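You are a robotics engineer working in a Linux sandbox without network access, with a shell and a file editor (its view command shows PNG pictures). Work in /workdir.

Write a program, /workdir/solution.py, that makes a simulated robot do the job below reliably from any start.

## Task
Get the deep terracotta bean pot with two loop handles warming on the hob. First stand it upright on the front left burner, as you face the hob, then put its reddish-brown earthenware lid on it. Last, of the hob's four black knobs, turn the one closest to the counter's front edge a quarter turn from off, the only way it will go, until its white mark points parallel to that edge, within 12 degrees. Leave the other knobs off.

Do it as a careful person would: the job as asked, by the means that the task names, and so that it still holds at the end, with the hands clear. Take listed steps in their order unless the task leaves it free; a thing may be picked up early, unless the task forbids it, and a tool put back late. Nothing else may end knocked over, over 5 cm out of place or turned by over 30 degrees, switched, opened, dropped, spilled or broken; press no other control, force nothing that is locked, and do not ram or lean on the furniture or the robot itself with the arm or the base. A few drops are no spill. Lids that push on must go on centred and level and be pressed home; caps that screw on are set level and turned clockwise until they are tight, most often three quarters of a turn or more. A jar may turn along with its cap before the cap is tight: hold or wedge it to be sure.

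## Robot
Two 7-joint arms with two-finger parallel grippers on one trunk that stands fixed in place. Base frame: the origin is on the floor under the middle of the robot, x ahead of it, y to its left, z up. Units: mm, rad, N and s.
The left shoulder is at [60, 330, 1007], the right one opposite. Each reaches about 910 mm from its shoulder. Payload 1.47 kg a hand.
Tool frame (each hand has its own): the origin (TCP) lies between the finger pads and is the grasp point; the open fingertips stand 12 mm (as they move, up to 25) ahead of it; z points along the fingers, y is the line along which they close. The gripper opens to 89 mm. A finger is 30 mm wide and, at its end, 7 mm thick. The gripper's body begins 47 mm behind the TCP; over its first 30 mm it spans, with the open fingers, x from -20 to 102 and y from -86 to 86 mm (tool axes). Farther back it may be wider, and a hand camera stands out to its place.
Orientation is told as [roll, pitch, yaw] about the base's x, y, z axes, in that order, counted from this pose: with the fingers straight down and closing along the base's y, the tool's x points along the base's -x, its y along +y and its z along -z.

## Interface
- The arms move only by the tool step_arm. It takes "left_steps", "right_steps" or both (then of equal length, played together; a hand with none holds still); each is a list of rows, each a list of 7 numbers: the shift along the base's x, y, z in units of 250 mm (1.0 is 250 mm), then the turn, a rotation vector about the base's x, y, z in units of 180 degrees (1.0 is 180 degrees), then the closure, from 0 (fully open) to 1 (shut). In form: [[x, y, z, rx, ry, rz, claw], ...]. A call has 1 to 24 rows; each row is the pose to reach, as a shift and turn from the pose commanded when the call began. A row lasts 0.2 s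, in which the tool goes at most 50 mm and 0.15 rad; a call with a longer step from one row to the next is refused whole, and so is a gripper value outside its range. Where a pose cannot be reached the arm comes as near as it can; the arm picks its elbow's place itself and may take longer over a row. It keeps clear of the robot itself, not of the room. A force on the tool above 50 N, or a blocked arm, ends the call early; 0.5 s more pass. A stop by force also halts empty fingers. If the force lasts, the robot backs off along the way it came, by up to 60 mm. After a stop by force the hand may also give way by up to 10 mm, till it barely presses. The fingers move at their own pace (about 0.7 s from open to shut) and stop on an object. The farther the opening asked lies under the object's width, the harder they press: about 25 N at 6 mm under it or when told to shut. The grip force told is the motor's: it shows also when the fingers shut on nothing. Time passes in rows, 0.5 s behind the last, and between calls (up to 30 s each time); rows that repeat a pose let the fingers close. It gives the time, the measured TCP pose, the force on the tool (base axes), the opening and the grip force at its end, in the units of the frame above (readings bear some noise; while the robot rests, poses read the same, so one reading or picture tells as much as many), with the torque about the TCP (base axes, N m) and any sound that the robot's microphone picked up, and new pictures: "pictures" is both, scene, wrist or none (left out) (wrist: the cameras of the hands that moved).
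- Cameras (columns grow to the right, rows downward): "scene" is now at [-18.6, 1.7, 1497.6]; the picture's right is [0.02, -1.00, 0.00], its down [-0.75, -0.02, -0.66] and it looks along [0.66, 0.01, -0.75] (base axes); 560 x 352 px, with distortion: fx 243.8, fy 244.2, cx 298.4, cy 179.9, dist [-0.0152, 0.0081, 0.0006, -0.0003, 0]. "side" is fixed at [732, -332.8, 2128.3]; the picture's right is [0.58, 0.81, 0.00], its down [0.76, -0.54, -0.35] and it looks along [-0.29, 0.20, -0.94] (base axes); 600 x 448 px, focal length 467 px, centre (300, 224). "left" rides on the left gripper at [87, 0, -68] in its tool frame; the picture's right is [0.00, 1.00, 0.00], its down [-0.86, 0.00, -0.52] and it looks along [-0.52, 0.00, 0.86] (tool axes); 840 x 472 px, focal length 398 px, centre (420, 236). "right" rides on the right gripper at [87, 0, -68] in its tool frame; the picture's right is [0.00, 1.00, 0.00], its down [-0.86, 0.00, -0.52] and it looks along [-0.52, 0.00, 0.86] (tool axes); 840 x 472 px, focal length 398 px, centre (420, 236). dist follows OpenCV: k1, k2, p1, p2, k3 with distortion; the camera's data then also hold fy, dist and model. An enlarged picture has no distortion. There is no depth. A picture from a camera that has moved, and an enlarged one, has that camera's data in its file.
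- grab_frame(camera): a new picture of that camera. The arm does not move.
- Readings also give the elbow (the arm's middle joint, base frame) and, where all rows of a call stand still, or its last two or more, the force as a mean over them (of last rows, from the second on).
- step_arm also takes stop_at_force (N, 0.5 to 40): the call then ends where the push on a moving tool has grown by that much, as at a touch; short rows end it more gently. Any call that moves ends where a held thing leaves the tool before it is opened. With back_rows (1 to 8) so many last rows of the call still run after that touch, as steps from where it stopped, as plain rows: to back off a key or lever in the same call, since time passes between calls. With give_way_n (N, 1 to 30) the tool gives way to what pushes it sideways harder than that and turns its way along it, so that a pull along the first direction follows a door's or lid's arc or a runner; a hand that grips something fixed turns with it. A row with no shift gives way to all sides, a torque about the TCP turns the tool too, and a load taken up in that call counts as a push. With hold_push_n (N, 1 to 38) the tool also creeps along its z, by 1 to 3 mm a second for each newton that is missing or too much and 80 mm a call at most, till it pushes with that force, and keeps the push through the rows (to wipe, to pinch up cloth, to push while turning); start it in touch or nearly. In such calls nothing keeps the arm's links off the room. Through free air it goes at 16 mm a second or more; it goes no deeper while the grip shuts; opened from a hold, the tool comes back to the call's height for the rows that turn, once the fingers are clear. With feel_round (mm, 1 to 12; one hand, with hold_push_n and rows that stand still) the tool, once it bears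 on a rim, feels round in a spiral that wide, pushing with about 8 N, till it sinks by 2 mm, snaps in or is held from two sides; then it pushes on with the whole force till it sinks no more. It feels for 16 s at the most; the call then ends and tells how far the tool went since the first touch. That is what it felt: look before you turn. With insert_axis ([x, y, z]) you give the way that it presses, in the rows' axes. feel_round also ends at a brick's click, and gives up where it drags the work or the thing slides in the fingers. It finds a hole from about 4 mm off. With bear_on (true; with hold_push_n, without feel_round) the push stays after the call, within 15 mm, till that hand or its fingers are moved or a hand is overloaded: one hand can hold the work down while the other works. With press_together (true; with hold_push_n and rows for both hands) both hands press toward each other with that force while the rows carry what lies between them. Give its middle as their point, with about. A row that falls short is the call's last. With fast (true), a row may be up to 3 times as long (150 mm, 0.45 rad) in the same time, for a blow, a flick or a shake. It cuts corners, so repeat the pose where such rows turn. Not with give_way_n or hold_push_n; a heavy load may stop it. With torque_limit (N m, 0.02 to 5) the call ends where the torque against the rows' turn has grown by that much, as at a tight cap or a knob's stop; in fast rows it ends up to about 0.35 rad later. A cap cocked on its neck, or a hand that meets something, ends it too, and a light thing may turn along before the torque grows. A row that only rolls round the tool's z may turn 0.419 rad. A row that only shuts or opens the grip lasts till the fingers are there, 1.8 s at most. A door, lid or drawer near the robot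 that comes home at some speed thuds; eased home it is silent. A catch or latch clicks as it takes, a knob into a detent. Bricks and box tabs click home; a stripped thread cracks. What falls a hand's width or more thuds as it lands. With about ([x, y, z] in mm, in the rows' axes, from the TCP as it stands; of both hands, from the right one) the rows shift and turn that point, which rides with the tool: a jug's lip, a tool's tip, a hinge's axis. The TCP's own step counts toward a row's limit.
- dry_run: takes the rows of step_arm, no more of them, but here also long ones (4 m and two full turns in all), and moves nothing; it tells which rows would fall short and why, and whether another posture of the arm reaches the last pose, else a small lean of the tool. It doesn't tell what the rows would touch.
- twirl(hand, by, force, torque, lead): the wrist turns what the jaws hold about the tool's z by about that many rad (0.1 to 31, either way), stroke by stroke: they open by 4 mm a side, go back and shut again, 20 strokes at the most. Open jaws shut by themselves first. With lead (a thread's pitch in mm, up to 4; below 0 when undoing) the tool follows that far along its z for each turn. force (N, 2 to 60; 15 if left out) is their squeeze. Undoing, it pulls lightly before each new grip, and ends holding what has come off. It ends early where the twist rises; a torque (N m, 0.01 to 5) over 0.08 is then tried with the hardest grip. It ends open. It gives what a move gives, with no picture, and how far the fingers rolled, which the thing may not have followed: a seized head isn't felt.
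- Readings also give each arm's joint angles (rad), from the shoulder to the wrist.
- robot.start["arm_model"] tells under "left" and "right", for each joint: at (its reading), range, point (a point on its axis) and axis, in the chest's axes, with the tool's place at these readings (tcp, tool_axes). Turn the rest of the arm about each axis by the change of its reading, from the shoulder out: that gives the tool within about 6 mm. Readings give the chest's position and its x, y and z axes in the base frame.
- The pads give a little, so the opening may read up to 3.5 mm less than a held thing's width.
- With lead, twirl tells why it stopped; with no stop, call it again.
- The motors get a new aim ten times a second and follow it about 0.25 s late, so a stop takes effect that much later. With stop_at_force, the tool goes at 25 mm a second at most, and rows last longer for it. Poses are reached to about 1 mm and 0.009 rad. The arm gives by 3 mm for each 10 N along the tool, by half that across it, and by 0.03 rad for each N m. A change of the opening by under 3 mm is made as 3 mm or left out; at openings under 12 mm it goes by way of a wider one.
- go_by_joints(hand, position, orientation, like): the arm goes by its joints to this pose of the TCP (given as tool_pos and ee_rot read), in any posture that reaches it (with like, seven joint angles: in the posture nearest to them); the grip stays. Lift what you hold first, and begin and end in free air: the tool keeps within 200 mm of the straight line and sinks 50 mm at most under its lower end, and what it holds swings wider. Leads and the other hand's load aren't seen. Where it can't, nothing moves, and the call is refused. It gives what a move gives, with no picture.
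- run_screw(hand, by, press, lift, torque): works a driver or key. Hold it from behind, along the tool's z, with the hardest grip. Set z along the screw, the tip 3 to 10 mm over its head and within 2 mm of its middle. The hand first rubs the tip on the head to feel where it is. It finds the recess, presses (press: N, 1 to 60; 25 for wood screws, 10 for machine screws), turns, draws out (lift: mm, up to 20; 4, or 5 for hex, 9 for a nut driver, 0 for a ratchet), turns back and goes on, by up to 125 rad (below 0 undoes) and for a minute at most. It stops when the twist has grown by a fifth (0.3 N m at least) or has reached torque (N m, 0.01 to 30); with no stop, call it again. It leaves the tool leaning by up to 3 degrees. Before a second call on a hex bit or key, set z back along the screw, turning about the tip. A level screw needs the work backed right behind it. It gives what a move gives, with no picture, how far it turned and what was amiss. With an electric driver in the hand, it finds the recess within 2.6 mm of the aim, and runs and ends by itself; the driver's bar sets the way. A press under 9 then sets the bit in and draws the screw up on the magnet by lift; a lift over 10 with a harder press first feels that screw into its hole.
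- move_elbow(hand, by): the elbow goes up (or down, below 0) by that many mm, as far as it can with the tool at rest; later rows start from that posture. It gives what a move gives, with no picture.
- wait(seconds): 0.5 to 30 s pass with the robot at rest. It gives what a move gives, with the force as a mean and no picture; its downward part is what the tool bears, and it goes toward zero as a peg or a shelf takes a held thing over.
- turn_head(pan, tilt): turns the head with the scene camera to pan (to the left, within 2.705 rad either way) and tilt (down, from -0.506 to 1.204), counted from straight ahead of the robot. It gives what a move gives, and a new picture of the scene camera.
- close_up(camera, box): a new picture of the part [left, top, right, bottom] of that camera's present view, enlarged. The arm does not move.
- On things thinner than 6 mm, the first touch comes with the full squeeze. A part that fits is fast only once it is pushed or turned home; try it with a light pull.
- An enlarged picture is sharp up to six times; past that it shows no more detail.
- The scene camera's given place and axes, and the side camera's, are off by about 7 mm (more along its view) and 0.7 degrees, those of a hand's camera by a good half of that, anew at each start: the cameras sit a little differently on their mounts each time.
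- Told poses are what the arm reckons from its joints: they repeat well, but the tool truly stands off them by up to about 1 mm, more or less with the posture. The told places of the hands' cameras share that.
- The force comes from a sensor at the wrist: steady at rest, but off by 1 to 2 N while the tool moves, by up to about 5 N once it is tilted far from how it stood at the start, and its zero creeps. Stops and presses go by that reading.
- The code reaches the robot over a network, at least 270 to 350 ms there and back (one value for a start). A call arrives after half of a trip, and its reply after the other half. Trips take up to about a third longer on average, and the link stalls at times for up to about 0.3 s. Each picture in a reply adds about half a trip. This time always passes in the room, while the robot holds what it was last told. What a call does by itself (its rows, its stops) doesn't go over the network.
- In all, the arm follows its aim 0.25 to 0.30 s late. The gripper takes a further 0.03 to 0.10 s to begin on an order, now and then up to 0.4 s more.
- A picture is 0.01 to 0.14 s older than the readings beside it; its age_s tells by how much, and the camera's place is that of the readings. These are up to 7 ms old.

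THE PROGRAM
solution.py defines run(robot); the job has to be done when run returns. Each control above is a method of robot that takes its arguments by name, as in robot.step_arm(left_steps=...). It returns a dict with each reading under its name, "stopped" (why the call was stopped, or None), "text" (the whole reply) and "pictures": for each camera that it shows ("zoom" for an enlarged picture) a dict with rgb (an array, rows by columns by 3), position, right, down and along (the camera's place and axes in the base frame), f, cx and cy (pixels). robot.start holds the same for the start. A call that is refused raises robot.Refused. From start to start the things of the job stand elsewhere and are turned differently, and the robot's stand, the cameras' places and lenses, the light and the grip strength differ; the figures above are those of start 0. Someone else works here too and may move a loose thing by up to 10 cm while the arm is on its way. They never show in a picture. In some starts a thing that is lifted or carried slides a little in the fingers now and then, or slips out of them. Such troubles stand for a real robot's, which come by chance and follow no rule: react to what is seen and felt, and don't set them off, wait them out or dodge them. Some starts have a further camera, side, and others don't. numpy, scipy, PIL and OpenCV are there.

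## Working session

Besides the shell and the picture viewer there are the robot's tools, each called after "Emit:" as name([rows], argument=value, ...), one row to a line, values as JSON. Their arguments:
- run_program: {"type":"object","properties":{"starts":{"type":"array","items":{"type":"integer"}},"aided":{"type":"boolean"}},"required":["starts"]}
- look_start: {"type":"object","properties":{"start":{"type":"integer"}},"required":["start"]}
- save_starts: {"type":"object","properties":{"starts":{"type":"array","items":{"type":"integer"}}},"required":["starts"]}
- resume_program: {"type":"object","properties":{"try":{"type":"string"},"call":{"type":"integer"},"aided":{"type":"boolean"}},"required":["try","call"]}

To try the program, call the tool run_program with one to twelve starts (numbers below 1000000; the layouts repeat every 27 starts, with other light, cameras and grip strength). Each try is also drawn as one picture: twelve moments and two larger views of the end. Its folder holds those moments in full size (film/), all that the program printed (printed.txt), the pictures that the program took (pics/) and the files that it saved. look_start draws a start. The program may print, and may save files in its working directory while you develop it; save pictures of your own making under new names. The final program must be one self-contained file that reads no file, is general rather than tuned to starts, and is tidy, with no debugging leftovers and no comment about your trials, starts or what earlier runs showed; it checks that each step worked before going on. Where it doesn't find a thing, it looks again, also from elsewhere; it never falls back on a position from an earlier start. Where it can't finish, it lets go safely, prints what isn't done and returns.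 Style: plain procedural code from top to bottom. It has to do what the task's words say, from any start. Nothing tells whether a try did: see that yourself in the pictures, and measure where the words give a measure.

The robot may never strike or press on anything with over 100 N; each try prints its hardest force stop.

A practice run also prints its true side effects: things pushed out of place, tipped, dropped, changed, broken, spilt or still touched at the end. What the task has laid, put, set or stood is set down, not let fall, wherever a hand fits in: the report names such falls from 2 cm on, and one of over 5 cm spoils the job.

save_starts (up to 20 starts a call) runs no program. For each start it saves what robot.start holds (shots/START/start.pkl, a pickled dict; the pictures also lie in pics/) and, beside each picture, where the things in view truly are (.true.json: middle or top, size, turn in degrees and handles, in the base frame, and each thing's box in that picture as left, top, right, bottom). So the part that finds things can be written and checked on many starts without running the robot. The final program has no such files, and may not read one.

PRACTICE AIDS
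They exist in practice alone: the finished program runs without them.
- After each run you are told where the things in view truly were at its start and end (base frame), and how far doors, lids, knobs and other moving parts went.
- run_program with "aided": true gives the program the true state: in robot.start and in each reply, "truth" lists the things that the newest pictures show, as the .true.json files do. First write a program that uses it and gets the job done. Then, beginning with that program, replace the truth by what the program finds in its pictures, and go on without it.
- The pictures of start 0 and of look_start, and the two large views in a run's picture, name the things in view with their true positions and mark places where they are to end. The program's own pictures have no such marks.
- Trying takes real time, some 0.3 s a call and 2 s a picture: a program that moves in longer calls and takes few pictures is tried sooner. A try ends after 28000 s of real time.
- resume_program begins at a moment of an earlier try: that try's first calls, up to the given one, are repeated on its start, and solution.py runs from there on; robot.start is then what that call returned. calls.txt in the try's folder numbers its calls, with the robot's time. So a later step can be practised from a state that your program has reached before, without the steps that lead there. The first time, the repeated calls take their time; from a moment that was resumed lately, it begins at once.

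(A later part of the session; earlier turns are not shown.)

Emit:
run_program(starts=[108,217,326,435,544,653,762,871,980,1089,1198,1307])

```text
start 108: the program ran to its end; ended at 233 s after 115 calls; force stops 0; side effects: none; picture: runs/013_start108/film.png
truly, at the start (base frame, mm): bean pot middle [700.0, -157.0, 1038.0], turned -90.0 degrees; hob front left ring top [700.0, 75.0, 978.0], turned -90.0 degrees; lid middle [562.0, 411.0, 951.0], turned -81.0 degrees; hob front left knob middle [640.0, -340.0, 950.0], turned to 0.0 degrees (shut 0.0, open 160.0); curtain ring middle [482.0, -156.0, 870.0], slid to 0.0 (shut 0.0, open 321.0); curtain ring middle [482.0, -288.0, 870.0], slid to 0.0 (shut 0.0, open 241.0); curtain ring middle [482.0, -52.0, 870.0], slid to 0.0 (shut 0.0, open 401.0); curtain ring middle [482.0, -379.0, 870.0], slid to 0.0 (shut 0.0, open 160.0)
truly, at the end (base frame, mm): bean pot middle [704.0, 77.0, 1038.0], turned -90.0 degrees; hob front left ring top [700.0, 75.0, 978.0], turned -90.0 degrees; lid middle [703.0, 78.0, 1119.0], turned -113.0 degrees; hob front left knob middle [640.0, -340.0, 950.0], turned to 90.4 degrees (shut 0.0, open 160.0)
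truly, parts that move: hob front left knob turns from 0 (shut) to 160 (open) degrees: 0 at the start, 0 to 91.2 on the way, 90.4 at the end; curtain ring slides from 0 (shut) to 321 (open) mm: 0 at the start, 0 to 0 on the way, 0 at the end; curtain ring slides from 0 (shut) to 241 (open) mm: 0 at the start, 0 to 0 on the way, 0 at the end; curtain ring slides from 0 (shut) to 401 (open) mm: 0 at the start, 0 to 0 on the way, 0 at the end; curtain ring slides from 0 (shut) to 160 (open) mm: 0 at the start, 0 to 0 on the way, 0 at the end; curtain ring slides from 0 (shut) to 722 (open) mm: 0 at the start, 0 to 0 on the way, 0 at the end; hob curtain slides from 0 (shut) to 802 (open) mm: 0 at the start, 0 to 0 on the way, 0 at the end; curtain ring slides from 0 (shut) to 642 (open) mm: 0 at the start, 0 to 0 on the way, 0 at the end

start 217: the program ran to its end; ended at 196 s after 93 calls; force stops 0; side effects: none; picture: runs/013_start217/film.png
truly, at the start (base frame, mm): bean pot middle [700.0, -207.0, 1038.0], turned -90.0 degrees; hob front left ring top [700.0, 25.0, 978.0], turned -90.0 degrees; lid middle [652.0, 274.0, 951.0], turned -164.0 degrees; hob front left knob middle [640.0, -390.0, 950.0], turned to 0.0 degrees (shut 0.0, open 160.0); curtain ring middle [482.0, 103.0, 870.0], slid to 0.0 (shut 0.0, open 562.0); curtain ring middle [482.0, 17.0, 870.0], slid to 0.0 (shut 0.0, open 481.0); curtain ring middle [482.0, 245.0, 870.0], slid to 0.0 (shut 0.0, open 642.0); curtain ring middle [482.0, -102.0, 870.0], slid to 0.0 (shut 0.0, open 401.0); curtain ring middle [482.0, 358.0, 870.0], slid to 0.0 (shut 0.0, open 722.0)
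truly, at the end (base frame, mm): bean pot middle [699.0, 26.0, 1038.0], turned -91.0 degrees; hob front left ring top [700.0, 25.0, 978.0], turned -90.0 degrees; lid middle [699.0, 26.0, 1119.0], turned 176.0 degrees; hob front left knob middle [640.0, -390.0, 950.0], turned to 90.5 degrees (shut 0.0, open 160.0)
truly, parts that move: hob front left knob turns from 0 (shut) to 160 (open) degrees: 0 at the start, 0 to 90.6 on the way, 90.5 at the end; curtain ring slides from 0 (shut) to 562 (open) mm: 0 at the start, 0 to 0 on the way, 0 at the end; curtain ring slides from 0 (shut) to 481 (open) mm: 0 at the start, 0 to 0 on the way, 0 at the end; curtain ring slides from 0 (shut) to 642 (open) mm: 0 at the start, 0 to 0 on the way, 0 at the end; curtain ring slides from 0 (shut) to 401 (open) mm: 0 at the start, 0 to 0 on the way, 0 at the end; curtain ring slides from 0 (shut) to 722 (open) mm: 0 at the start, 0 to 0 on the way, 0 at the end; hob curtain slides from 0 (shut) to 802 (open) mm: 0 at the start, 0 to 0 on the way, 0 at the end; curtain ring slides from 0 (shut) to 80 (open) mm: 0 at the start, 0 to 0 on the way, 0 at the end

start 326: the program ran to its end; ended at 206 s after 93 calls; force stops 0; side effects: none; picture: runs/013_start326/film.png
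truly, at the start (base frame, mm): bean pot middle [650.0, -307.0, 1038.0], turned -90.0 degrees; hob front left ring top [650.0, -75.0, 978.0], turned -90.0 degrees; lid middle [629.0, 264.0, 951.0], turned -7.0 degrees; hob front left knob middle [590.0, -490.0, 950.0], turned to 0.0 degrees (shut 0.0, open 160.0); curtain ring middle [432.0, 2.0, 870.0], slid to 0.0 (shut 0.0, open 562.0); curtain ring middle [432.0, 145.0, 870.0], slid to 0.0 (shut 0.0, open 642.0); curtain ring middle [432.0, -306.0, 870.0], slid to 0.0 (shut 0.0, open 321.0); curtain ring middle [432.0, -202.0, 870.0], slid to 0.0 (shut 0.0, open 401.0); curtain ring middle [432.0, -83.0, 870.0], slid to 0.0 (shut 0.0, open 481.0); curtain ring middle [432.0, -438.0, 870.0], slid to 0.0 (shut 0.0, open 241.0); curtain ring middle [432.0, 258.0, 870.0], slid to 0.0 (shut 0.0, open 722.0)
truly, at the end (base frame, mm): bean pot middle [654.0, -78.0, 1038.0], turned -90.0 degrees; hob front left ring top [650.0, -75.0, 978.0], turned -90.0 degrees; lid middle [653.0, -77.0, 1119.0], turned -35.0 degrees; hob front left knob middle [590.0, -490.0, 950.0], turned to 89.3 degrees (shut 0.0, open 160.0); lid middle [822.0, -700.0, 1123.0], turned -95.0 degrees; lid middle [854.0, -614.0, 1123.0], turned -80.0 degrees; hob back left knob middle [710.0, -490.0, 950.0], turned to 0.0 degrees (shut 0.0, open 160.0); oil bottle middle [822.0, -700.0, 1029.0], turned -95.0 degrees
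truly, parts that move: hob front left knob turns from 0 (shut) to 160 (open) degrees: 0 at the start, 0 to 89.3 on the way, 89.3 at the end; curtain ring slides from 0 (shut) to 562 (open) mm: 0 at the start, 0 to 0 on the way, 0 at the end; curtain ring slides from 0 (shut) to 642 (open) mm: 0 at the start, 0 to 0 on the way, 0 at the end; curtain ring slides from 0 (shut) to 321 (open) mm: 0 at the start, 0 to 0 on the way, 0 at the end; curtain ring slides from 0 (shut) to 401 (open) mm: 0 at the start, 0 to 0 on the way, 0 at the end; curtain ring slides from 0 (shut) to 481 (open) mm: 0 at the start, 0 to 0 on the way, 0 at the end; curtain ring slides from 0 (shut) to 241 (open) mm: 0 at the start, 0 to 0 on the way, 0 at the end; curtain ring slides from 0 (shut) to 722 (open) mm: 0 at the start, 0 to 0 on the way, 0 at the end

start 435: the program ran to its end; ended at 244 s after 115 calls; force stops 0; side effects: none; picture: runs/013_start435/film.png
truly, at the start (base frame, mm): bean pot middle [700.0, -257.0, 1038.0], turned -90.0 degrees; hob front left ring top [700.0, -25.0, 978.0], turned -90.0 degrees; lid middle [672.0, 306.0, 951.0], turned -9.0 degrees; hob front left knob middle [640.0, -440.0, 950.0], turned to 0.0 degrees (shut 0.0, open 160.0); curtain ring middle [482.0, -256.0, 870.0], slid to 0.0 (shut 0.0, open 321.0); curtain ring middle [482.0, 52.0, 870.0], slid to 0.0 (shut 0.0, open 562.0); curtain ring middle [482.0, -152.0, 870.0], slid to 0.0 (shut 0.0, open 401.0); curtain ring middle [482.0, -33.0, 870.0], slid to 0.0 (shut 0.0, open 481.0); curtain ring middle [482.0, 195.0, 870.0], slid to 0.0 (shut 0.0, open 642.0); curtain ring middle [482.0, -388.0, 870.0], slid to 0.0 (shut 0.0, open 241.0)
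truly, at the end (base frame, mm): bean pot middle [700.0, -22.0, 1038.0], turned -90.0 degrees; hob front left ring top [700.0, -25.0, 978.0], turned -90.0 degrees; lid middle [699.0, -21.0, 1119.0], turned -36.0 degrees; hob front left knob middle [640.0, -440.0, 950.0], turned to 89.8 degrees (shut 0.0, open 160.0); curtain ring middle [482.0, -479.0, 870.0], slid to 0.0 (shut 0.0, open 160.0)
truly, parts that move: hob front left knob turns from 0 (shut) to 160 (open) degrees: 0 at the start, 0 to 89.8 on the way, 89.8 at the end; curtain ring slides from 0 (shut) to 321 (open) mm: 0 at the start, 0 to 0 on the way, 0 at the end; curtain ring slides from 0 (shut) to 562 (open) mm: 0 at the start, 0 to 0 on the way, 0 at the end; curtain ring slides from 0 (shut) to 401 (open) mm: 0 at the start, 0 to 0 on the way, 0 at the end; curtain ring slides from 0 (shut) to 481 (open) mm: 0 at the start, 0 to 0 on the way, 0 at the end; curtain ring slides from 0 (shut) to 642 (open) mm: 0 at the start, 0 to 0 on the way, 0 at the end; curtain ring slides from 0 (shut) to 241 (open) mm: 0 at the start, 0 to 0 on the way, 0 at the end; hob curtain slides from 0 (shut) to 802 (open) mm: 0 at the start, 0 to 0 on the way, 0 at the end

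start 544: the program ran to its end; ended at 194 s after 93 calls; force stops 0; side effects: none; picture: runs/013_start544/film.png
truly, at the start (base frame, mm): bean pot middle [700.0, -307.0, 1038.0], turned -90.0 degrees; hob front left ring top [700.0, -75.0, 978.0], turned -90.0 degrees; lid middle [644.0, 172.0, 951.0], turned -14.0 degrees; hob front left knob middle [640.0, -490.0, 950.0], turned to 0.0 degrees (shut 0.0, open 160.0); curtain ring middle [482.0, 3.0, 870.0], slid to 0.0 (shut 0.0, open 562.0); curtain ring middle [482.0, 145.0, 870.0], slid to 0.0 (shut 0.0, open 642.0); curtain ring middle [482.0, -83.0, 870.0], slid to 0.0 (shut 0.0, open 481.0); curtain ring middle [482.0, 258.0, 870.0], slid to 0.0 (shut 0.0, open 722.0)
truly, at the end (base frame, mm): bean pot middle [702.0, -76.0, 1038.0], turned -90.0 degrees; hob front left ring top [700.0, -75.0, 978.0], turned -90.0 degrees; lid middle [701.0, -76.0, 1119.0], turned -32.0 degrees; hob front left knob middle [640.0, -490.0, 950.0], turned to 89.3 degrees (shut 0.0, open 160.0); lid middle [870.0, -700.0, 1123.0], turned -95.0 degrees; curtain ring middle [482.0, -438.0, 870.0], slid to 0.0 (shut 0.0, open 241.0)
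truly, parts that move: hob front left knob turns from 0 (shut) to 160 (open) degrees: 0 at the start, 0 to 89.3 on the way, 89.3 at the end; curtain ring slides from 0 (shut) to 562 (open) mm: 0 at the start, 0 to 0 on the way, 0 at the end; curtain ring slides from 0 (shut) to 642 (open) mm: 0 at the start, 0 to 0 on the way, 0 at the end; curtain ring slides from 0 (shut) to 481 (open) mm: 0 at the start, 0 to 0 on the way, 0 at the end; curtain ring slides from 0 (shut) to 722 (open) mm: 0 at the start, 0 to 0 on the way, 0 at the end; hob curtain slides from 0 (shut) to 802 (open) mm: 0 at the start, 0 to 0 on the way, 0 at the end; curtain ring slides from 0 (shut) to 80 (open) mm: 0 at the start, 0 to 0 on the way, 0 at the end; curtain ring slides from 0 (shut) to 160 (open) mm: 0 at the start, 0 to 0 on the way, 0 at the end

start 653: the program ran to its end; ended at 193 s after 93 calls; force stops 0; side effects: none; picture: runs/013_start653/film.png
truly, at the start (base frame, mm): bean pot middle [600.0, -207.0, 1038.0], turned -90.0 degrees; hob front left ring top [600.0, 25.0, 978.0], turned -90.0 degrees; lid middle [565.0, 345.0, 951.0], turned 125.0 degrees; hob front left knob middle [540.0, -390.0, 950.0], turned to 0.0 degrees (shut 0.0, open 160.0); curtain ring middle [382.0, 102.0, 870.0], slid to 0.0 (shut 0.0, open 562.0); curtain ring middle [382.0, 17.0, 870.0], slid to 0.0 (shut 0.0, open 481.0); curtain ring middle [382.0, 245.0, 870.0], slid to 0.0 (shut 0.0, open 642.0); curtain ring middle [382.0, -102.0, 870.0], slid to 0.0 (shut 0.0, open 401.0)
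truly, at the end (base frame, mm): bean pot middle [599.0, 24.0, 1038.0], turned -90.0 degrees; hob front left ring top [600.0, 25.0, 978.0], turned -90.0 degrees; lid middle [599.0, 24.0, 1119.0], turned 93.0 degrees; hob front left knob middle [540.0, -390.0, 950.0], turned to 89.8 degrees (shut 0.0, open 160.0); lid middle [752.0, -600.0, 1123.0], turned -95.0 degrees; lid middle [784.0, -514.0, 1123.0], turned -80.0 degrees; oil bottle middle [752.0, -600.0, 1029.0], turned -95.0 degrees; vinegar bottle middle [784.0, -514.0, 1029.0], turned -80.0 degrees; hob back left knob middle [660.0, -390.0, 950.0], turned to 0.0 degrees (shut 0.0, open 160.0); salt cellar middle [800.0, 375.0, 995.0], turned -90.0 degrees
truly, parts that move: hob front left knob turns from 0 (shut) to 160 (open) degrees: 0 at the start, 0 to 89.8 on the way, 89.8 at the end; curtain ring slides from 0 (shut) to 562 (open) mm: 0 at the start, 0 to 0 on the way, 0 at the end; curtain ring slides from 0 (shut) to 481 (open) mm: 0 at the start, 0 to 0 on the way, 0 at the end; curtain ring slides from 0 (shut) to 642 (open) mm: 0 at the start, 0 to 0 on the way, 0 at the end; curtain ring slides from 0 (shut) to 401 (open) mm: 0 at the start, 0 to 0 on the way, 0 at the end; hob curtain slides from 0 (shut) to 802 (open) mm: 0 at the start, 0 to 0 on the way, 0 at the end; curtain ring slides from 0 (shut) to 722 (open) mm: 0 at the start, 0 to 0 on the way, 0 at the end; curtain ring slides from 0 (shut) to 80 (open) mm: 0 at the start, 0 to 0 on the way, 0 at the end

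start 762: the program ran to its end; ended at 238 s after 114 calls; force stops 0; side effects: none; picture: runs/013_start762/film.png
truly, at the start (base frame, mm): bean pot middle [650.0, -257.0, 1038.0], turned -90.0 degrees; hob front left ring top [650.0, -25.0, 978.0], turned -90.0 degrees; lid middle [618.0, 285.0, 951.0], turned 81.0 degrees; hob front left knob middle [590.0, -440.0, 950.0], turned to 0.0 degrees (shut 0.0, open 160.0); curtain ring middle [432.0, -256.0, 870.0], slid to 0.0 (shut 0.0, open 321.0); curtain ring middle [432.0, -152.0, 870.0], slid to 0.0 (shut 0.0, open 401.0); curtain ring middle [432.0, 53.0, 870.0], slid to 0.0 (shut 0.0, open 562.0); curtain ring middle [432.0, -33.0, 870.0], slid to 0.0 (shut 0.0, open 481.0); curtain ring middle [432.0, 195.0, 870.0], slid to 0.0 (shut 0.0, open 642.0); curtain ring middle [432.0, -388.0, 870.0], slid to 0.0 (shut 0.0, open 241.0)
truly, at the end (base frame, mm): bean pot middle [653.0, -27.0, 1038.0], turned -90.0 degrees; hob front left ring top [650.0, -25.0, 978.0], turned -90.0 degrees; lid middle [652.0, -26.0, 1119.0], turned 54.0 degrees; hob front left knob middle [590.0, -440.0, 950.0], turned to 89.9 degrees (shut 0.0, open 160.0); hob back left knob middle [710.0, -440.0, 950.0], turned to 0.0 degrees (shut 0.0, open 160.0)
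truly, parts that move: hob front left knob turns from 0 (shut) to 160 (open) degrees: 0 at the start, 0 to 90 on the way, 89.9 at the end; curtain ring slides from 0 (shut) to 321 (open) mm: 0 at the start, 0 to 0 on the way, 0 at the end; curtain ring slides from 0 (shut) to 401 (open) mm: 0 at the start, 0 to 0 on the way, 0 at the end; curtain ring slides from 0 (shut) to 562 (open) mm: 0 at the start, 0 to 0 on the way, 0 at the end; curtain ring slides from 0 (shut) to 481 (open) mm: 0 at the start, 0 to 0 on the way, 0 at the end; curtain ring slides from 0 (shut) to 642 (open) mm: 0 at the start, 0 to 0 on the way, 0 at the end; curtain ring slides from 0 (shut) to 241 (open) mm: 0 at the start, 0 to 0 on the way, 0 at the end; hob curtain slides from 0 (shut) to 802 (open) mm: 0 at the start, 0 to 0 on the way, 0 at the end

start 871: the program ran to its end; ended at 205 s after 93 calls; force stops 0; side effects: none; picture: runs/013_start871/film.png
truly, at the start (base frame, mm): bean pot middle [700.0, -207.0, 1038.0], turned -90.0 degrees; hob front left ring top [700.0, 25.0, 978.0], turned -90.0 degrees; lid middle [592.0, 368.0, 951.0], turned 63.0 degrees; hob front left knob middle [640.0, -390.0, 950.0], turned to 0.0 degrees (shut 0.0, open 160.0); curtain ring middle [482.0, 102.0, 870.0], slid to 0.0 (shut 0.0, open 562.0); curtain ring middle [482.0, 17.0, 870.0], slid to 0.0 (shut 0.0, open 481.0); curtain ring middle [482.0, -206.0, 870.0], slid to 0.0 (shut 0.0, open 321.0); curtain ring middle [482.0, 245.0, 870.0], slid to 0.0 (shut 0.0, open 642.0); curtain ring middle [482.0, -338.0, 870.0], slid to 0.0 (shut 0.0, open 241.0); curtain ring middle [482.0, -102.0, 870.0], slid to 0.0 (shut 0.0, open 401.0); curtain ring middle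 [482.0, -429.0, 870.0], slid to 0.0 (shut 0.0, open 160.0)
truly, at the end (base frame, mm): bean pot middle [701.0, 23.0, 1038.0], turned -90.0 degrees; hob front left ring top [700.0, 25.0, 978.0], turned -90.0 degrees; lid middle [700.0, 23.0, 1119.0], turned 33.0 degrees; hob front left knob middle [640.0, -390.0, 950.0], turned to 90.3 degrees (shut 0.0, open 160.0); lid middle [870.0, -600.0, 1123.0], turned -95.0 degrees; curtain ring middle [482.0, -429.0, 870.0], slid to 0.0 (shut 0.0, open 160.0)
truly, parts that move: hob front left knob turns from 0 (shut) to 160 (open) degrees: 0 at the start, 0 to 90.3 on the way, 90.3 at the end; curtain ring slides from 0 (shut) to 562 (open) mm: 0 at the start, 0 to 0 on the way, 0 at the end; curtain ring slides from 0 (shut) to 481 (open) mm: 0 at the start, 0 to 0 on the way, 0 at the end; curtain ring slides from 0 (shut) to 321 (open) mm: 0 at the start, 0 to 0 on the way, 0 at the end; curtain ring slides from 0 (shut) to 642 (open) mm: 0 at the start, 0 to 0 on the way, 0 at the end; curtain ring slides from 0 (shut) to 241 (open) mm: 0 at the start, 0 to 0 on the way, 0 at the end; curtain ring slides from 0 (shut) to 401 (open) mm: 0 at the start, 0 to 0 on the way, 0 at the end; curtain ring slides from 0 (shut) to 160 (open) mm: 0 at the start, 0 to 0 on the way, 0 at the end

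start 980: the program ran to its end; ended at 203 s after 94 calls; force stops 0; side effects: none; picture: runs/013_start980/film.png
truly, at the start (base frame, mm): bean pot middle [650.0, -257.0, 1038.0], turned -90.0 degrees; hob front left ring top [650.0, -25.0, 978.0], turned -90.0 degrees; lid middle [576.0, 241.0, 951.0], turned 120.0 degrees; hob front left knob middle [590.0, -440.0, 950.0], turned to 0.0 degrees (shut 0.0, open 160.0); curtain ring middle [432.0, 52.0, 870.0], slid to 0.0 (shut 0.0, open 562.0); curtain ring middle [432.0, -33.0, 870.0], slid to 0.0 (shut 0.0, open 481.0); curtain ring middle [432.0, 195.0, 870.0], slid to 0.0 (shut 0.0, open 642.0); curtain ring middle [432.0, -256.0, 870.0], slid to 0.0 (shut 0.0, open 321.0); curtain ring middle [432.0, -152.0, 870.0], slid to 0.0 (shut 0.0, open 401.0); curtain ring middle [432.0, -388.0, 870.0], slid to 0.0 (shut 0.0, open 241.0)
truly, at the end (base frame, mm): bean pot middle [650.0, -22.0, 1038.0], turned -90.0 degrees; hob front left ring top [650.0, -25.0, 978.0], turned -90.0 degrees; lid middle [649.0, -20.0, 1119.0], turned 99.0 degrees; hob front left knob middle [590.0, -440.0, 950.0], turned to 89.9 degrees (shut 0.0, open 160.0); lid middle [830.0, -650.0, 1123.0], turned -95.0 degrees; curtain ring middle [432.0, -615.0, 870.0], slid to 0.0 (shut 0.0, open 80.0); hob curtain middle [432.0, 449.0, 870.0], slid to 0.0 (shut 0.0, open 802.0); lid middle [862.0, -564.0, 1123.0], turned -80.0 degrees; hob back left knob middle [710.0, -440.0, 950.0], turned to 0.0 degrees (shut 0.0, open 160.0); oil bottle middle [830.0, -650.0, 1029.0], turned -95.0 degrees
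truly, parts that move: hob front left knob turns from 0 (shut) to 160 (open) degrees: 0 at the start, 0 to 89.9 on the way, 89.9 at the end; curtain ring slides from 0 (shut) to 562 (open) mm: 0 at the start, 0 to 0 on the way, 0 at the end; curtain ring slides from 0 (shut) to 481 (open) mm: 0 at the start, 0 to 0 on the way, 0 at the end; curtain ring slides from 0 (shut) to 642 (open) mm: 0 at the start, 0 to 0 on the way, 0 at the end; curtain ring slides from 0 (shut) to 321 (open) mm: 0 at the start, 0 to 0 on the way, 0 at the end; curtain ring slides from 0 (shut) to 401 (open) mm: 0 at the start, 0 to 0 on the way, 0 at the end; curtain ring slides from 0 (shut) to 241 (open) mm: 0 at the start, 0 to 0 on the way, 0 at the end; hob curtain slides from 0 (shut) to 802 (open) mm: 0 at the start, 0 to 0 on the way, 0 at the end

start 1089: the program ran to its end; ended at 184 s after 93 calls; force stops 0; side effects: none; picture: runs/013_start1089/film.png
truly, at the start (base frame, mm): bean pot middle [600.0, -157.0, 1038.0], turned -90.0 degrees; hob front left ring top [600.0, 75.0, 978.0], turned -90.0 degrees; lid middle [471.0, 290.0, 951.0], turned 166.0 degrees; hob front left knob middle [540.0, -340.0, 950.0], turned to 0.0 degrees (shut 0.0, open 160.0); curtain ring middle [382.0, -156.0, 870.0], slid to 0.0 (shut 0.0, open 321.0); curtain ring middle [382.0, -288.0, 870.0], slid to 0.0 (shut 0.0, open 241.0); curtain ring middle [382.0, -52.0, 870.0], slid to 0.0 (shut 0.0, open 401.0); curtain ring middle [382.0, -379.0, 870.0], slid to 0.0 (shut 0.0, open 160.0); curtain ring middle [382.0, 67.0, 870.0], slid to 0.0 (shut 0.0, open 481.0); hob back left knob middle [660.0, -340.0, 950.0], turned to 0.0 degrees (shut 0.0, open 160.0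)
truly, at the end (base frame, mm): bean pot middle [602.0, 74.0, 1038.0], turned -90.0 degrees; hob front left ring top [600.0, 75.0, 978.0], turned -90.0 degrees; lid middle [601.0, 74.0, 1119.0], turned 147.0 degrees; hob front left knob middle [540.0, -340.0, 950.0], turned to 90.4 degrees (shut 0.0, open 160.0); lid middle [855.0, -595.0, 1123.0], turned -95.0 degrees; salt cellar middle [800.0, 425.0, 995.0], turned -90.0 degrees
truly, parts that move: hob front left knob turns from 0 (shut) to 160 (open) degrees: 0 at the start, 0 to 90.4 on the way, 90.4 at the end; curtain ring slides from 0 (shut) to 321 (open) mm: 0 at the start, 0 to 0 on the way, 0 at the end; curtain ring slides from 0 (shut) to 241 (open) mm: 0 at the start, 0 to 0 on the way, 0 at the end; curtain ring slides from 0 (shut) to 401 (open) mm: 0 at the start, 0 to 0 on the way, 0 at the end; curtain ring slides from 0 (shut) to 160 (open) mm: 0 at the start, 0 to 0 on the way, 0 at the end; curtain ring slides from 0 (shut) to 481 (open) mm: 0 at the start, 0 to 0 on the way, 0 at the end; hob back left knob turns from 0 (shut) to 160 (open) degrees: 0 at the start, 0 to 0 on the way, 0 at the end; curtain ring slides from 0 (shut) to 722 (open) mm: 0 at the start, 0 to 0 on the way, 0 at the end

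start 1198: the program ran to its end; ended at 229 s after 109 calls; force stops 0; side effects: none; picture: runs/013_start1198/film.png
truly, at the start (base frame, mm): bean pot middle [700.0, -207.0, 1038.0], turned -90.0 degrees; hob front left ring top [700.0, 25.0, 978.0], turned -90.0 degrees; lid middle [680.0, 287.0, 951.0], turned -96.0 degrees; hob front left knob middle [640.0, -390.0, 950.0], turned to 0.0 degrees (shut 0.0, open 160.0); curtain ring middle [482.0, 103.0, 870.0], slid to 0.0 (shut 0.0, open 562.0); curtain ring middle [482.0, 17.0, 870.0], slid to 0.0 (shut 0.0, open 481.0); curtain ring middle [482.0, 245.0, 870.0], slid to 0.0 (shut 0.0, open 642.0); curtain ring middle [482.0, -206.0, 870.0], slid to 0.0 (shut 0.0, open 321.0); curtain ring middle [482.0, -102.0, 870.0], slid to 0.0 (shut 0.0, open 401.0); curtain ring middle [482.0, -338.0, 870.0], slid to 0.0 (shut 0.0, open 241.0); curtain ring middle [482.0, 358.0, 870.0], slid to 0.0 (shut 0.0, open 722.0)
truly, at the end (base frame, mm): bean pot middle [701.0, 24.0, 1038.0], turned -90.0 degrees; hob front left ring top [700.0, 25.0, 978.0], turned -90.0 degrees; lid middle [700.0, 24.0, 1119.0], turned -124.0 degrees; hob front left knob middle [640.0, -390.0, 950.0], turned to 89.7 degrees (shut 0.0, open 160.0); curtain ring middle [482.0, -429.0, 870.0], slid to 0.0 (shut 0.0, open 160.0)
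truly, parts that move: hob front left knob turns from 0 (shut) to 160 (open) degrees: 0 at the start, 0 to 89.7 on the way, 89.7 at the end; curtain ring slides from 0 (shut) to 562 (open) mm: 0 at the start, 0 to 0 on the way, 0 at the end; curtain ring slides from 0 (shut) to 481 (open) mm: 0 at the start, 0 to 0 on the way, 0 at the end; curtain ring slides from 0 (shut) to 642 (open) mm: 0 at the start, 0 to 0 on the way, 0 at the end; curtain ring slides from 0 (shut) to 321 (open) mm: 0 at the start, 0 to 0 on the way, 0 at the end; curtain ring slides from 0 (shut) to 401 (open) mm: 0 at the start, 0 to 0 on the way, 0 at the end; curtain ring slides from 0 (shut) to 241 (open) mm: 0 at the start, 0 to 0 on the way, 0 at the end; curtain ring slides from 0 (shut) to 722 (open) mm: 0 at the start, 0 to 0 on the way, 0 at the end

start 1307: the program ran to its end; ended at 183 s after 93 calls; force stops 0; side effects: none; picture: runs/013_start1307/film.png
truly, at the start (base frame, mm): bean pot middle [600.0, -157.0, 1038.0], turned -90.0 degrees; hob front left ring top [600.0, 75.0, 978.0], turned -90.0 degrees; lid middle [552.0, 369.0, 951.0], turned -167.0 degrees; hob front left knob middle [540.0, -340.0, 950.0], turned to 0.0 degrees (shut 0.0, open 160.0); curtain ring middle [382.0, -156.0, 870.0], slid to 0.0 (shut 0.0, open 321.0); curtain ring middle [382.0, -52.0, 870.0], slid to 0.0 (shut 0.0, open 401.0); curtain ring middle [382.0, -288.0, 870.0], slid to 0.0 (shut 0.0, open 241.0); curtain ring middle [382.0, 67.0, 870.0], slid to 0.0 (shut 0.0, open 481.0); curtain ring middle [382.0, 152.0, 870.0], slid to 0.0 (shut 0.0, open 562.0); curtain ring middle [382.0, -379.0, 870.0], slid to 0.0 (shut 0.0, open 160.0); hob back left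 knob middle [660.0, -340.0, 950.0], turned to 0.0 degrees (shut 0.0, open 160.0)
truly, at the end (base frame, mm): bean pot middle [600.0, 75.0, 1038.0], turned -90.0 degrees; hob front left ring top [600.0, 75.0, 978.0], turned -90.0 degrees; lid middle [599.0, 76.0, 1119.0], turned 163.0 degrees; hob front left knob middle [540.0, -340.0, 950.0], turned to 89.6 degrees (shut 0.0, open 160.0); lid middle [774.0, -550.0, 1123.0], turned -95.0 degrees; lid middle [806.0, -464.0, 1123.0], turned -80.0 degrees; oil bottle middle [774.0, -550.0, 1029.0], turned -95.0 degrees; curtain ring middle [382.0, 408.0, 870.0], slid to 0.0 (shut 0.0, open 722.0); hob curtain middle [382.0, 549.0, 870.0], slid to 0.0 (shut 0.0, open 802.0); curtain ring middle [382.0, -515.0, 870.0], slid to 0.0 (shut 0.0, open 80.0); salt cellar middle [800.0, 425.0, 995.0], turned -90.0 degrees
truly, parts that move: hob front left knob turns from 0 (shut) to 160 (open) degrees: 0 at the start, 0 to 89.7 on the way, 89.6 at the end; curtain ring slides from 0 (shut) to 321 (open) mm: 0 at the start, 0 to 0 on the way, 0 at the end; curtain ring slides from 0 (shut) to 401 (open) mm: 0 at the start, 0 to 0 on the way, 0 at the end; curtain ring slides from 0 (shut) to 241 (open) mm: 0 at the start, 0 to 0 on the way, 0 at the end; curtain ring slides from 0 (shut) to 481 (open) mm: 0 at the start, 0 to 0 on the way, 0 at the end; curtain ring slides from 0 (shut) to 562 (open) mm: 0 at the start, 0 to 0 on the way, 0 at the end; curtain ring slides from 0 (shut) to 160 (open) mm: 0 at the start, 0 to 0 on the way, 0 at the end; hob back left knob turns from 0 (shut) to 160 (open) degrees: 0 at the start, 0 to 0 on the way, 0 at the end
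```

```bash
cd /workdir && for s in 108 435 762 1198 980; do echo "--- $s printed: [$(cat runs/013_start$s/printed.txt)]"; sed -n '52,70p' runs/013_start$s/calls.txt | cut -c1-170; done | head -110; cat runs/013_start*/printed.txt | wc -c
```

```text
--- 108 printed: []
52 111.1 s step_arm
53 111.4 s grab_frame
54 115.2 s step_arm
55 115.6 s grab_frame
56 118.7 s step_arm
57 118.9 s grab_frame
58 120.6 s step_arm
59 121.7 s step_arm
60 122.0 s grab_frame
61 123.9 s step_arm
62 125.4 s step_arm
63 127.6 s step_arm
64 129.2 s step_arm
65 130.4 s go_by_joints
66 131.7 s turn_head
67 135.9 s step_arm
68 136.2 s grab_frame
69 140.3 s step_arm
70 142.7 s go_by_joints
--- 435 printed: []
52 113.0 s grab_frame
53 117.6 s step_arm
54 118.0 s grab_frame
55 121.9 s step_arm
56 122.2 s grab_frame
57 125.4 s step_arm
58 125.8 s grab_frame
59 127.5 s step_arm
60 128.5 s step_arm
61 129.0 s grab_frame
62 131.2 s step_arm
63 133.3 s step_arm
64 134.7 s step_arm
65 136.9 s go_by_joints
66 138.3 s turn_head
67 143.1 s step_arm
68 143.5 s grab_frame
69 147.3 s step_arm
70 149.8 s go_by_joints
--- 762 printed: []
52 115.4 s step_arm
53 115.8 s grab_frame
54 119.7 s step_arm
55 120.0 s grab_frame
56 123.1 s step_arm
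57 123.4 s grab_frame
58 125.1 s step_arm
59 126.3 s step_arm
60 126.7 s grab_frame
61 128.6 s step_arm
62 130.6 s step_arm
63 132.1 s step_arm
64 133.5 s go_by_joints
65 134.8 s turn_head
66 138.8 s step_arm
67 139.2 s grab_frame
68 142.6 s step_arm
69 145.3 s go_by_joints
70 146.6 s turn_head
--- 1198 printed: []
52 112.1 s step_arm
53 112.4 s grab_frame
54 116.3 s step_arm
55 116.6 s grab_frame
56 117.8 s step_arm
57 120.8 s step_arm
58 122.4 s step_arm
59 124.0 s go_by_joints
60 125.3 s turn_head
61 129.7 s step_arm
62 130.0 s grab_frame
63 134.1 s step_arm
64 135.9 s go_by_joints
65 137.3 s turn_head
66 141.9 s step_arm
67 142.2 s grab_frame
68 148.1 s step_arm
69 148.4 s grab_frame
70 152.3 s step_arm
--- 980 printed: []
52 113.7 s grab_frame
53 119.3 s step_arm
54 119.6 s grab_frame
55 123.7 s step_arm
56 124.0 s grab_frame
57 127.2 s step_arm
58 127.6 s grab_frame
59 129.1 s step_arm
60 130.3 s step_arm
61 130.6 s grab_frame
62 133.4 s step_arm
63 133.8 s grab_frame
64 137.5 s step_arm
65 137.9 s grab_frame
66 139.3 s step_arm
67 139.7 s grab_frame
68 142.9 s step_arm
69 144.2 s step_arm
70 146.4 s step_arm
0
```

View /workdir/runs/013_start108/film.png

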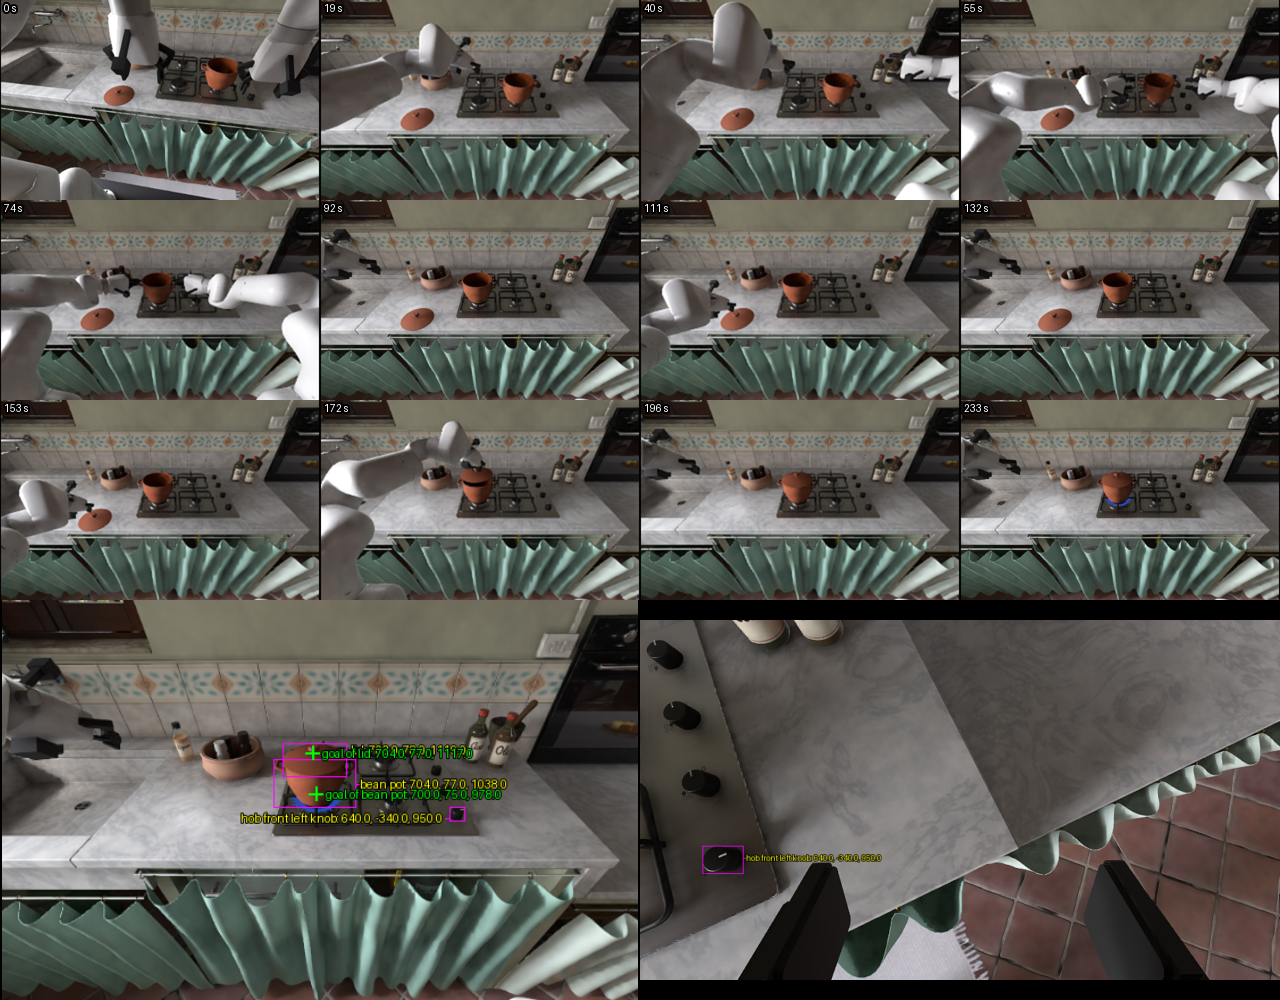

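```bash
cd /workdir && cat > dev/retry.py <<'EOF'
import sys,glob,re
# classify each retry from the order of the calls
for d in sorted(glob.glob(f'/workdir/runs/{sys.argv[1]}_start*'),key=lambda p:int(p.split('start')[1])):
    s=''.join({'step_arm':'s','grab_frame':'g','go_by_joints':'j','turn_head':'H'}[l.split()[3]] for l in open(d+'/calls.txt') if re.match(r'\d+ ',l))
    print(d.split('/')[-1].ljust(14),len(s),' '.join(p for p in s.split('H')[2:]))
EOF
python dev/retry.py 013; R=runs/013_start; ls ${R}1198/pics | grep png | sed -n 22,30p | tr '\n' ' '; ls ${R}435/pics | grep png | sed -n 24,32p | tr '\n' ' '; ls ${R}762/pics | grep png | sed -n 24,32p | tr '\n' ' '
```

```text
013_start108   115 sgsjjsggsggsggssggsggsggssssjsj sgsj sgsgsgsgssgssssj sgsj sgsgsgsgssgsgsgsgssssj sgsjsgsssssssgsj sgsj
013_start217   93 sgsjjsggsggsggssggsggsggssssjsj sgsj sgsgsgsgssgsgsgsgssssj sgsjsgsssssssgsj sgsj
013_start326   93 sgsjjsggsggsggssggsggsggssssjsj sgsj sgsgsgsgssgsgsgsgssssj sgsjsgsssssssgsj sgsj
013_start435   115 sgsjjsggsggsggssggsggsggsssssjsj sgsj sgsgsgsgssgsssj sgsj sgsgsgsgssgsgsgsgssssj sgsjsgsssssssgsj sgsj
013_start544   93 sgsjjsggsggsggssggsggsggssssjsj sgsj sgsgsgsgssgsgsgsgssssj sgsjsgsssssssgsj sgsj
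013_start653   93 sgsjjsggsggsggssggsggsggssssjsj sgsj sgsgsgsgssgsgsgsgssssj sgsjsgsssssssgsj sgsj
013_start762   114 sgsjjsggsggsggssggsggsggssssjsj sgsj sgsgsgsgssgsssj sgsj sgsgsgsgssgsgsgsgssssj sgsjsgsssssssgsj sgsj
013_start871   93 sgsjjsggsggsggssggsggsggssssjsj sgsj sgsgsgsgssgsgsgsgssssj sgsjsgsssssssgsj sgsj
013_start980   94 sgsjjsggsggsggssggsggsggsssssjsj sgsj sgsgsgsgssgsgsgsgssssj sgsjsgsssssssgsj sgsj
013_start1089  93 sgsjjsggsggsggssggsggsggssssjsj sgsj sgsgsgsgssgsgsgsgssssj sgsjsgsssssssgsj sgsj
013_start1198  109 sgsjjsggsggsggssggsggsggssssjsj sgsj sgsgsgsssj sgsj sgsgsgsgssgsgsgsgssssj sgsjsgsssssssgsj sgsj
013_start1307  93 sgsjjsggsggsggssggsggsggssssjsj sgsj sgsgsgsgssgsgsgsgssssj sgsjsgsssssssgsj sgsj
045_left.png 056_scene.png 058_left.png 062_scene.png 064_left.png 067_left.png 069_left.png 075_scene.png 077_left.png 060_left.png 064_scene.png 066_left.png 069_left.png 071_left.png 074_left.png 077_left.png 083_scene.png 085_left.png 058_left.png 062_scene.png 064_left.png 067_left.png 069_left.png 072_left.png 075_left.png 081_scene.png 083_left.png 
```

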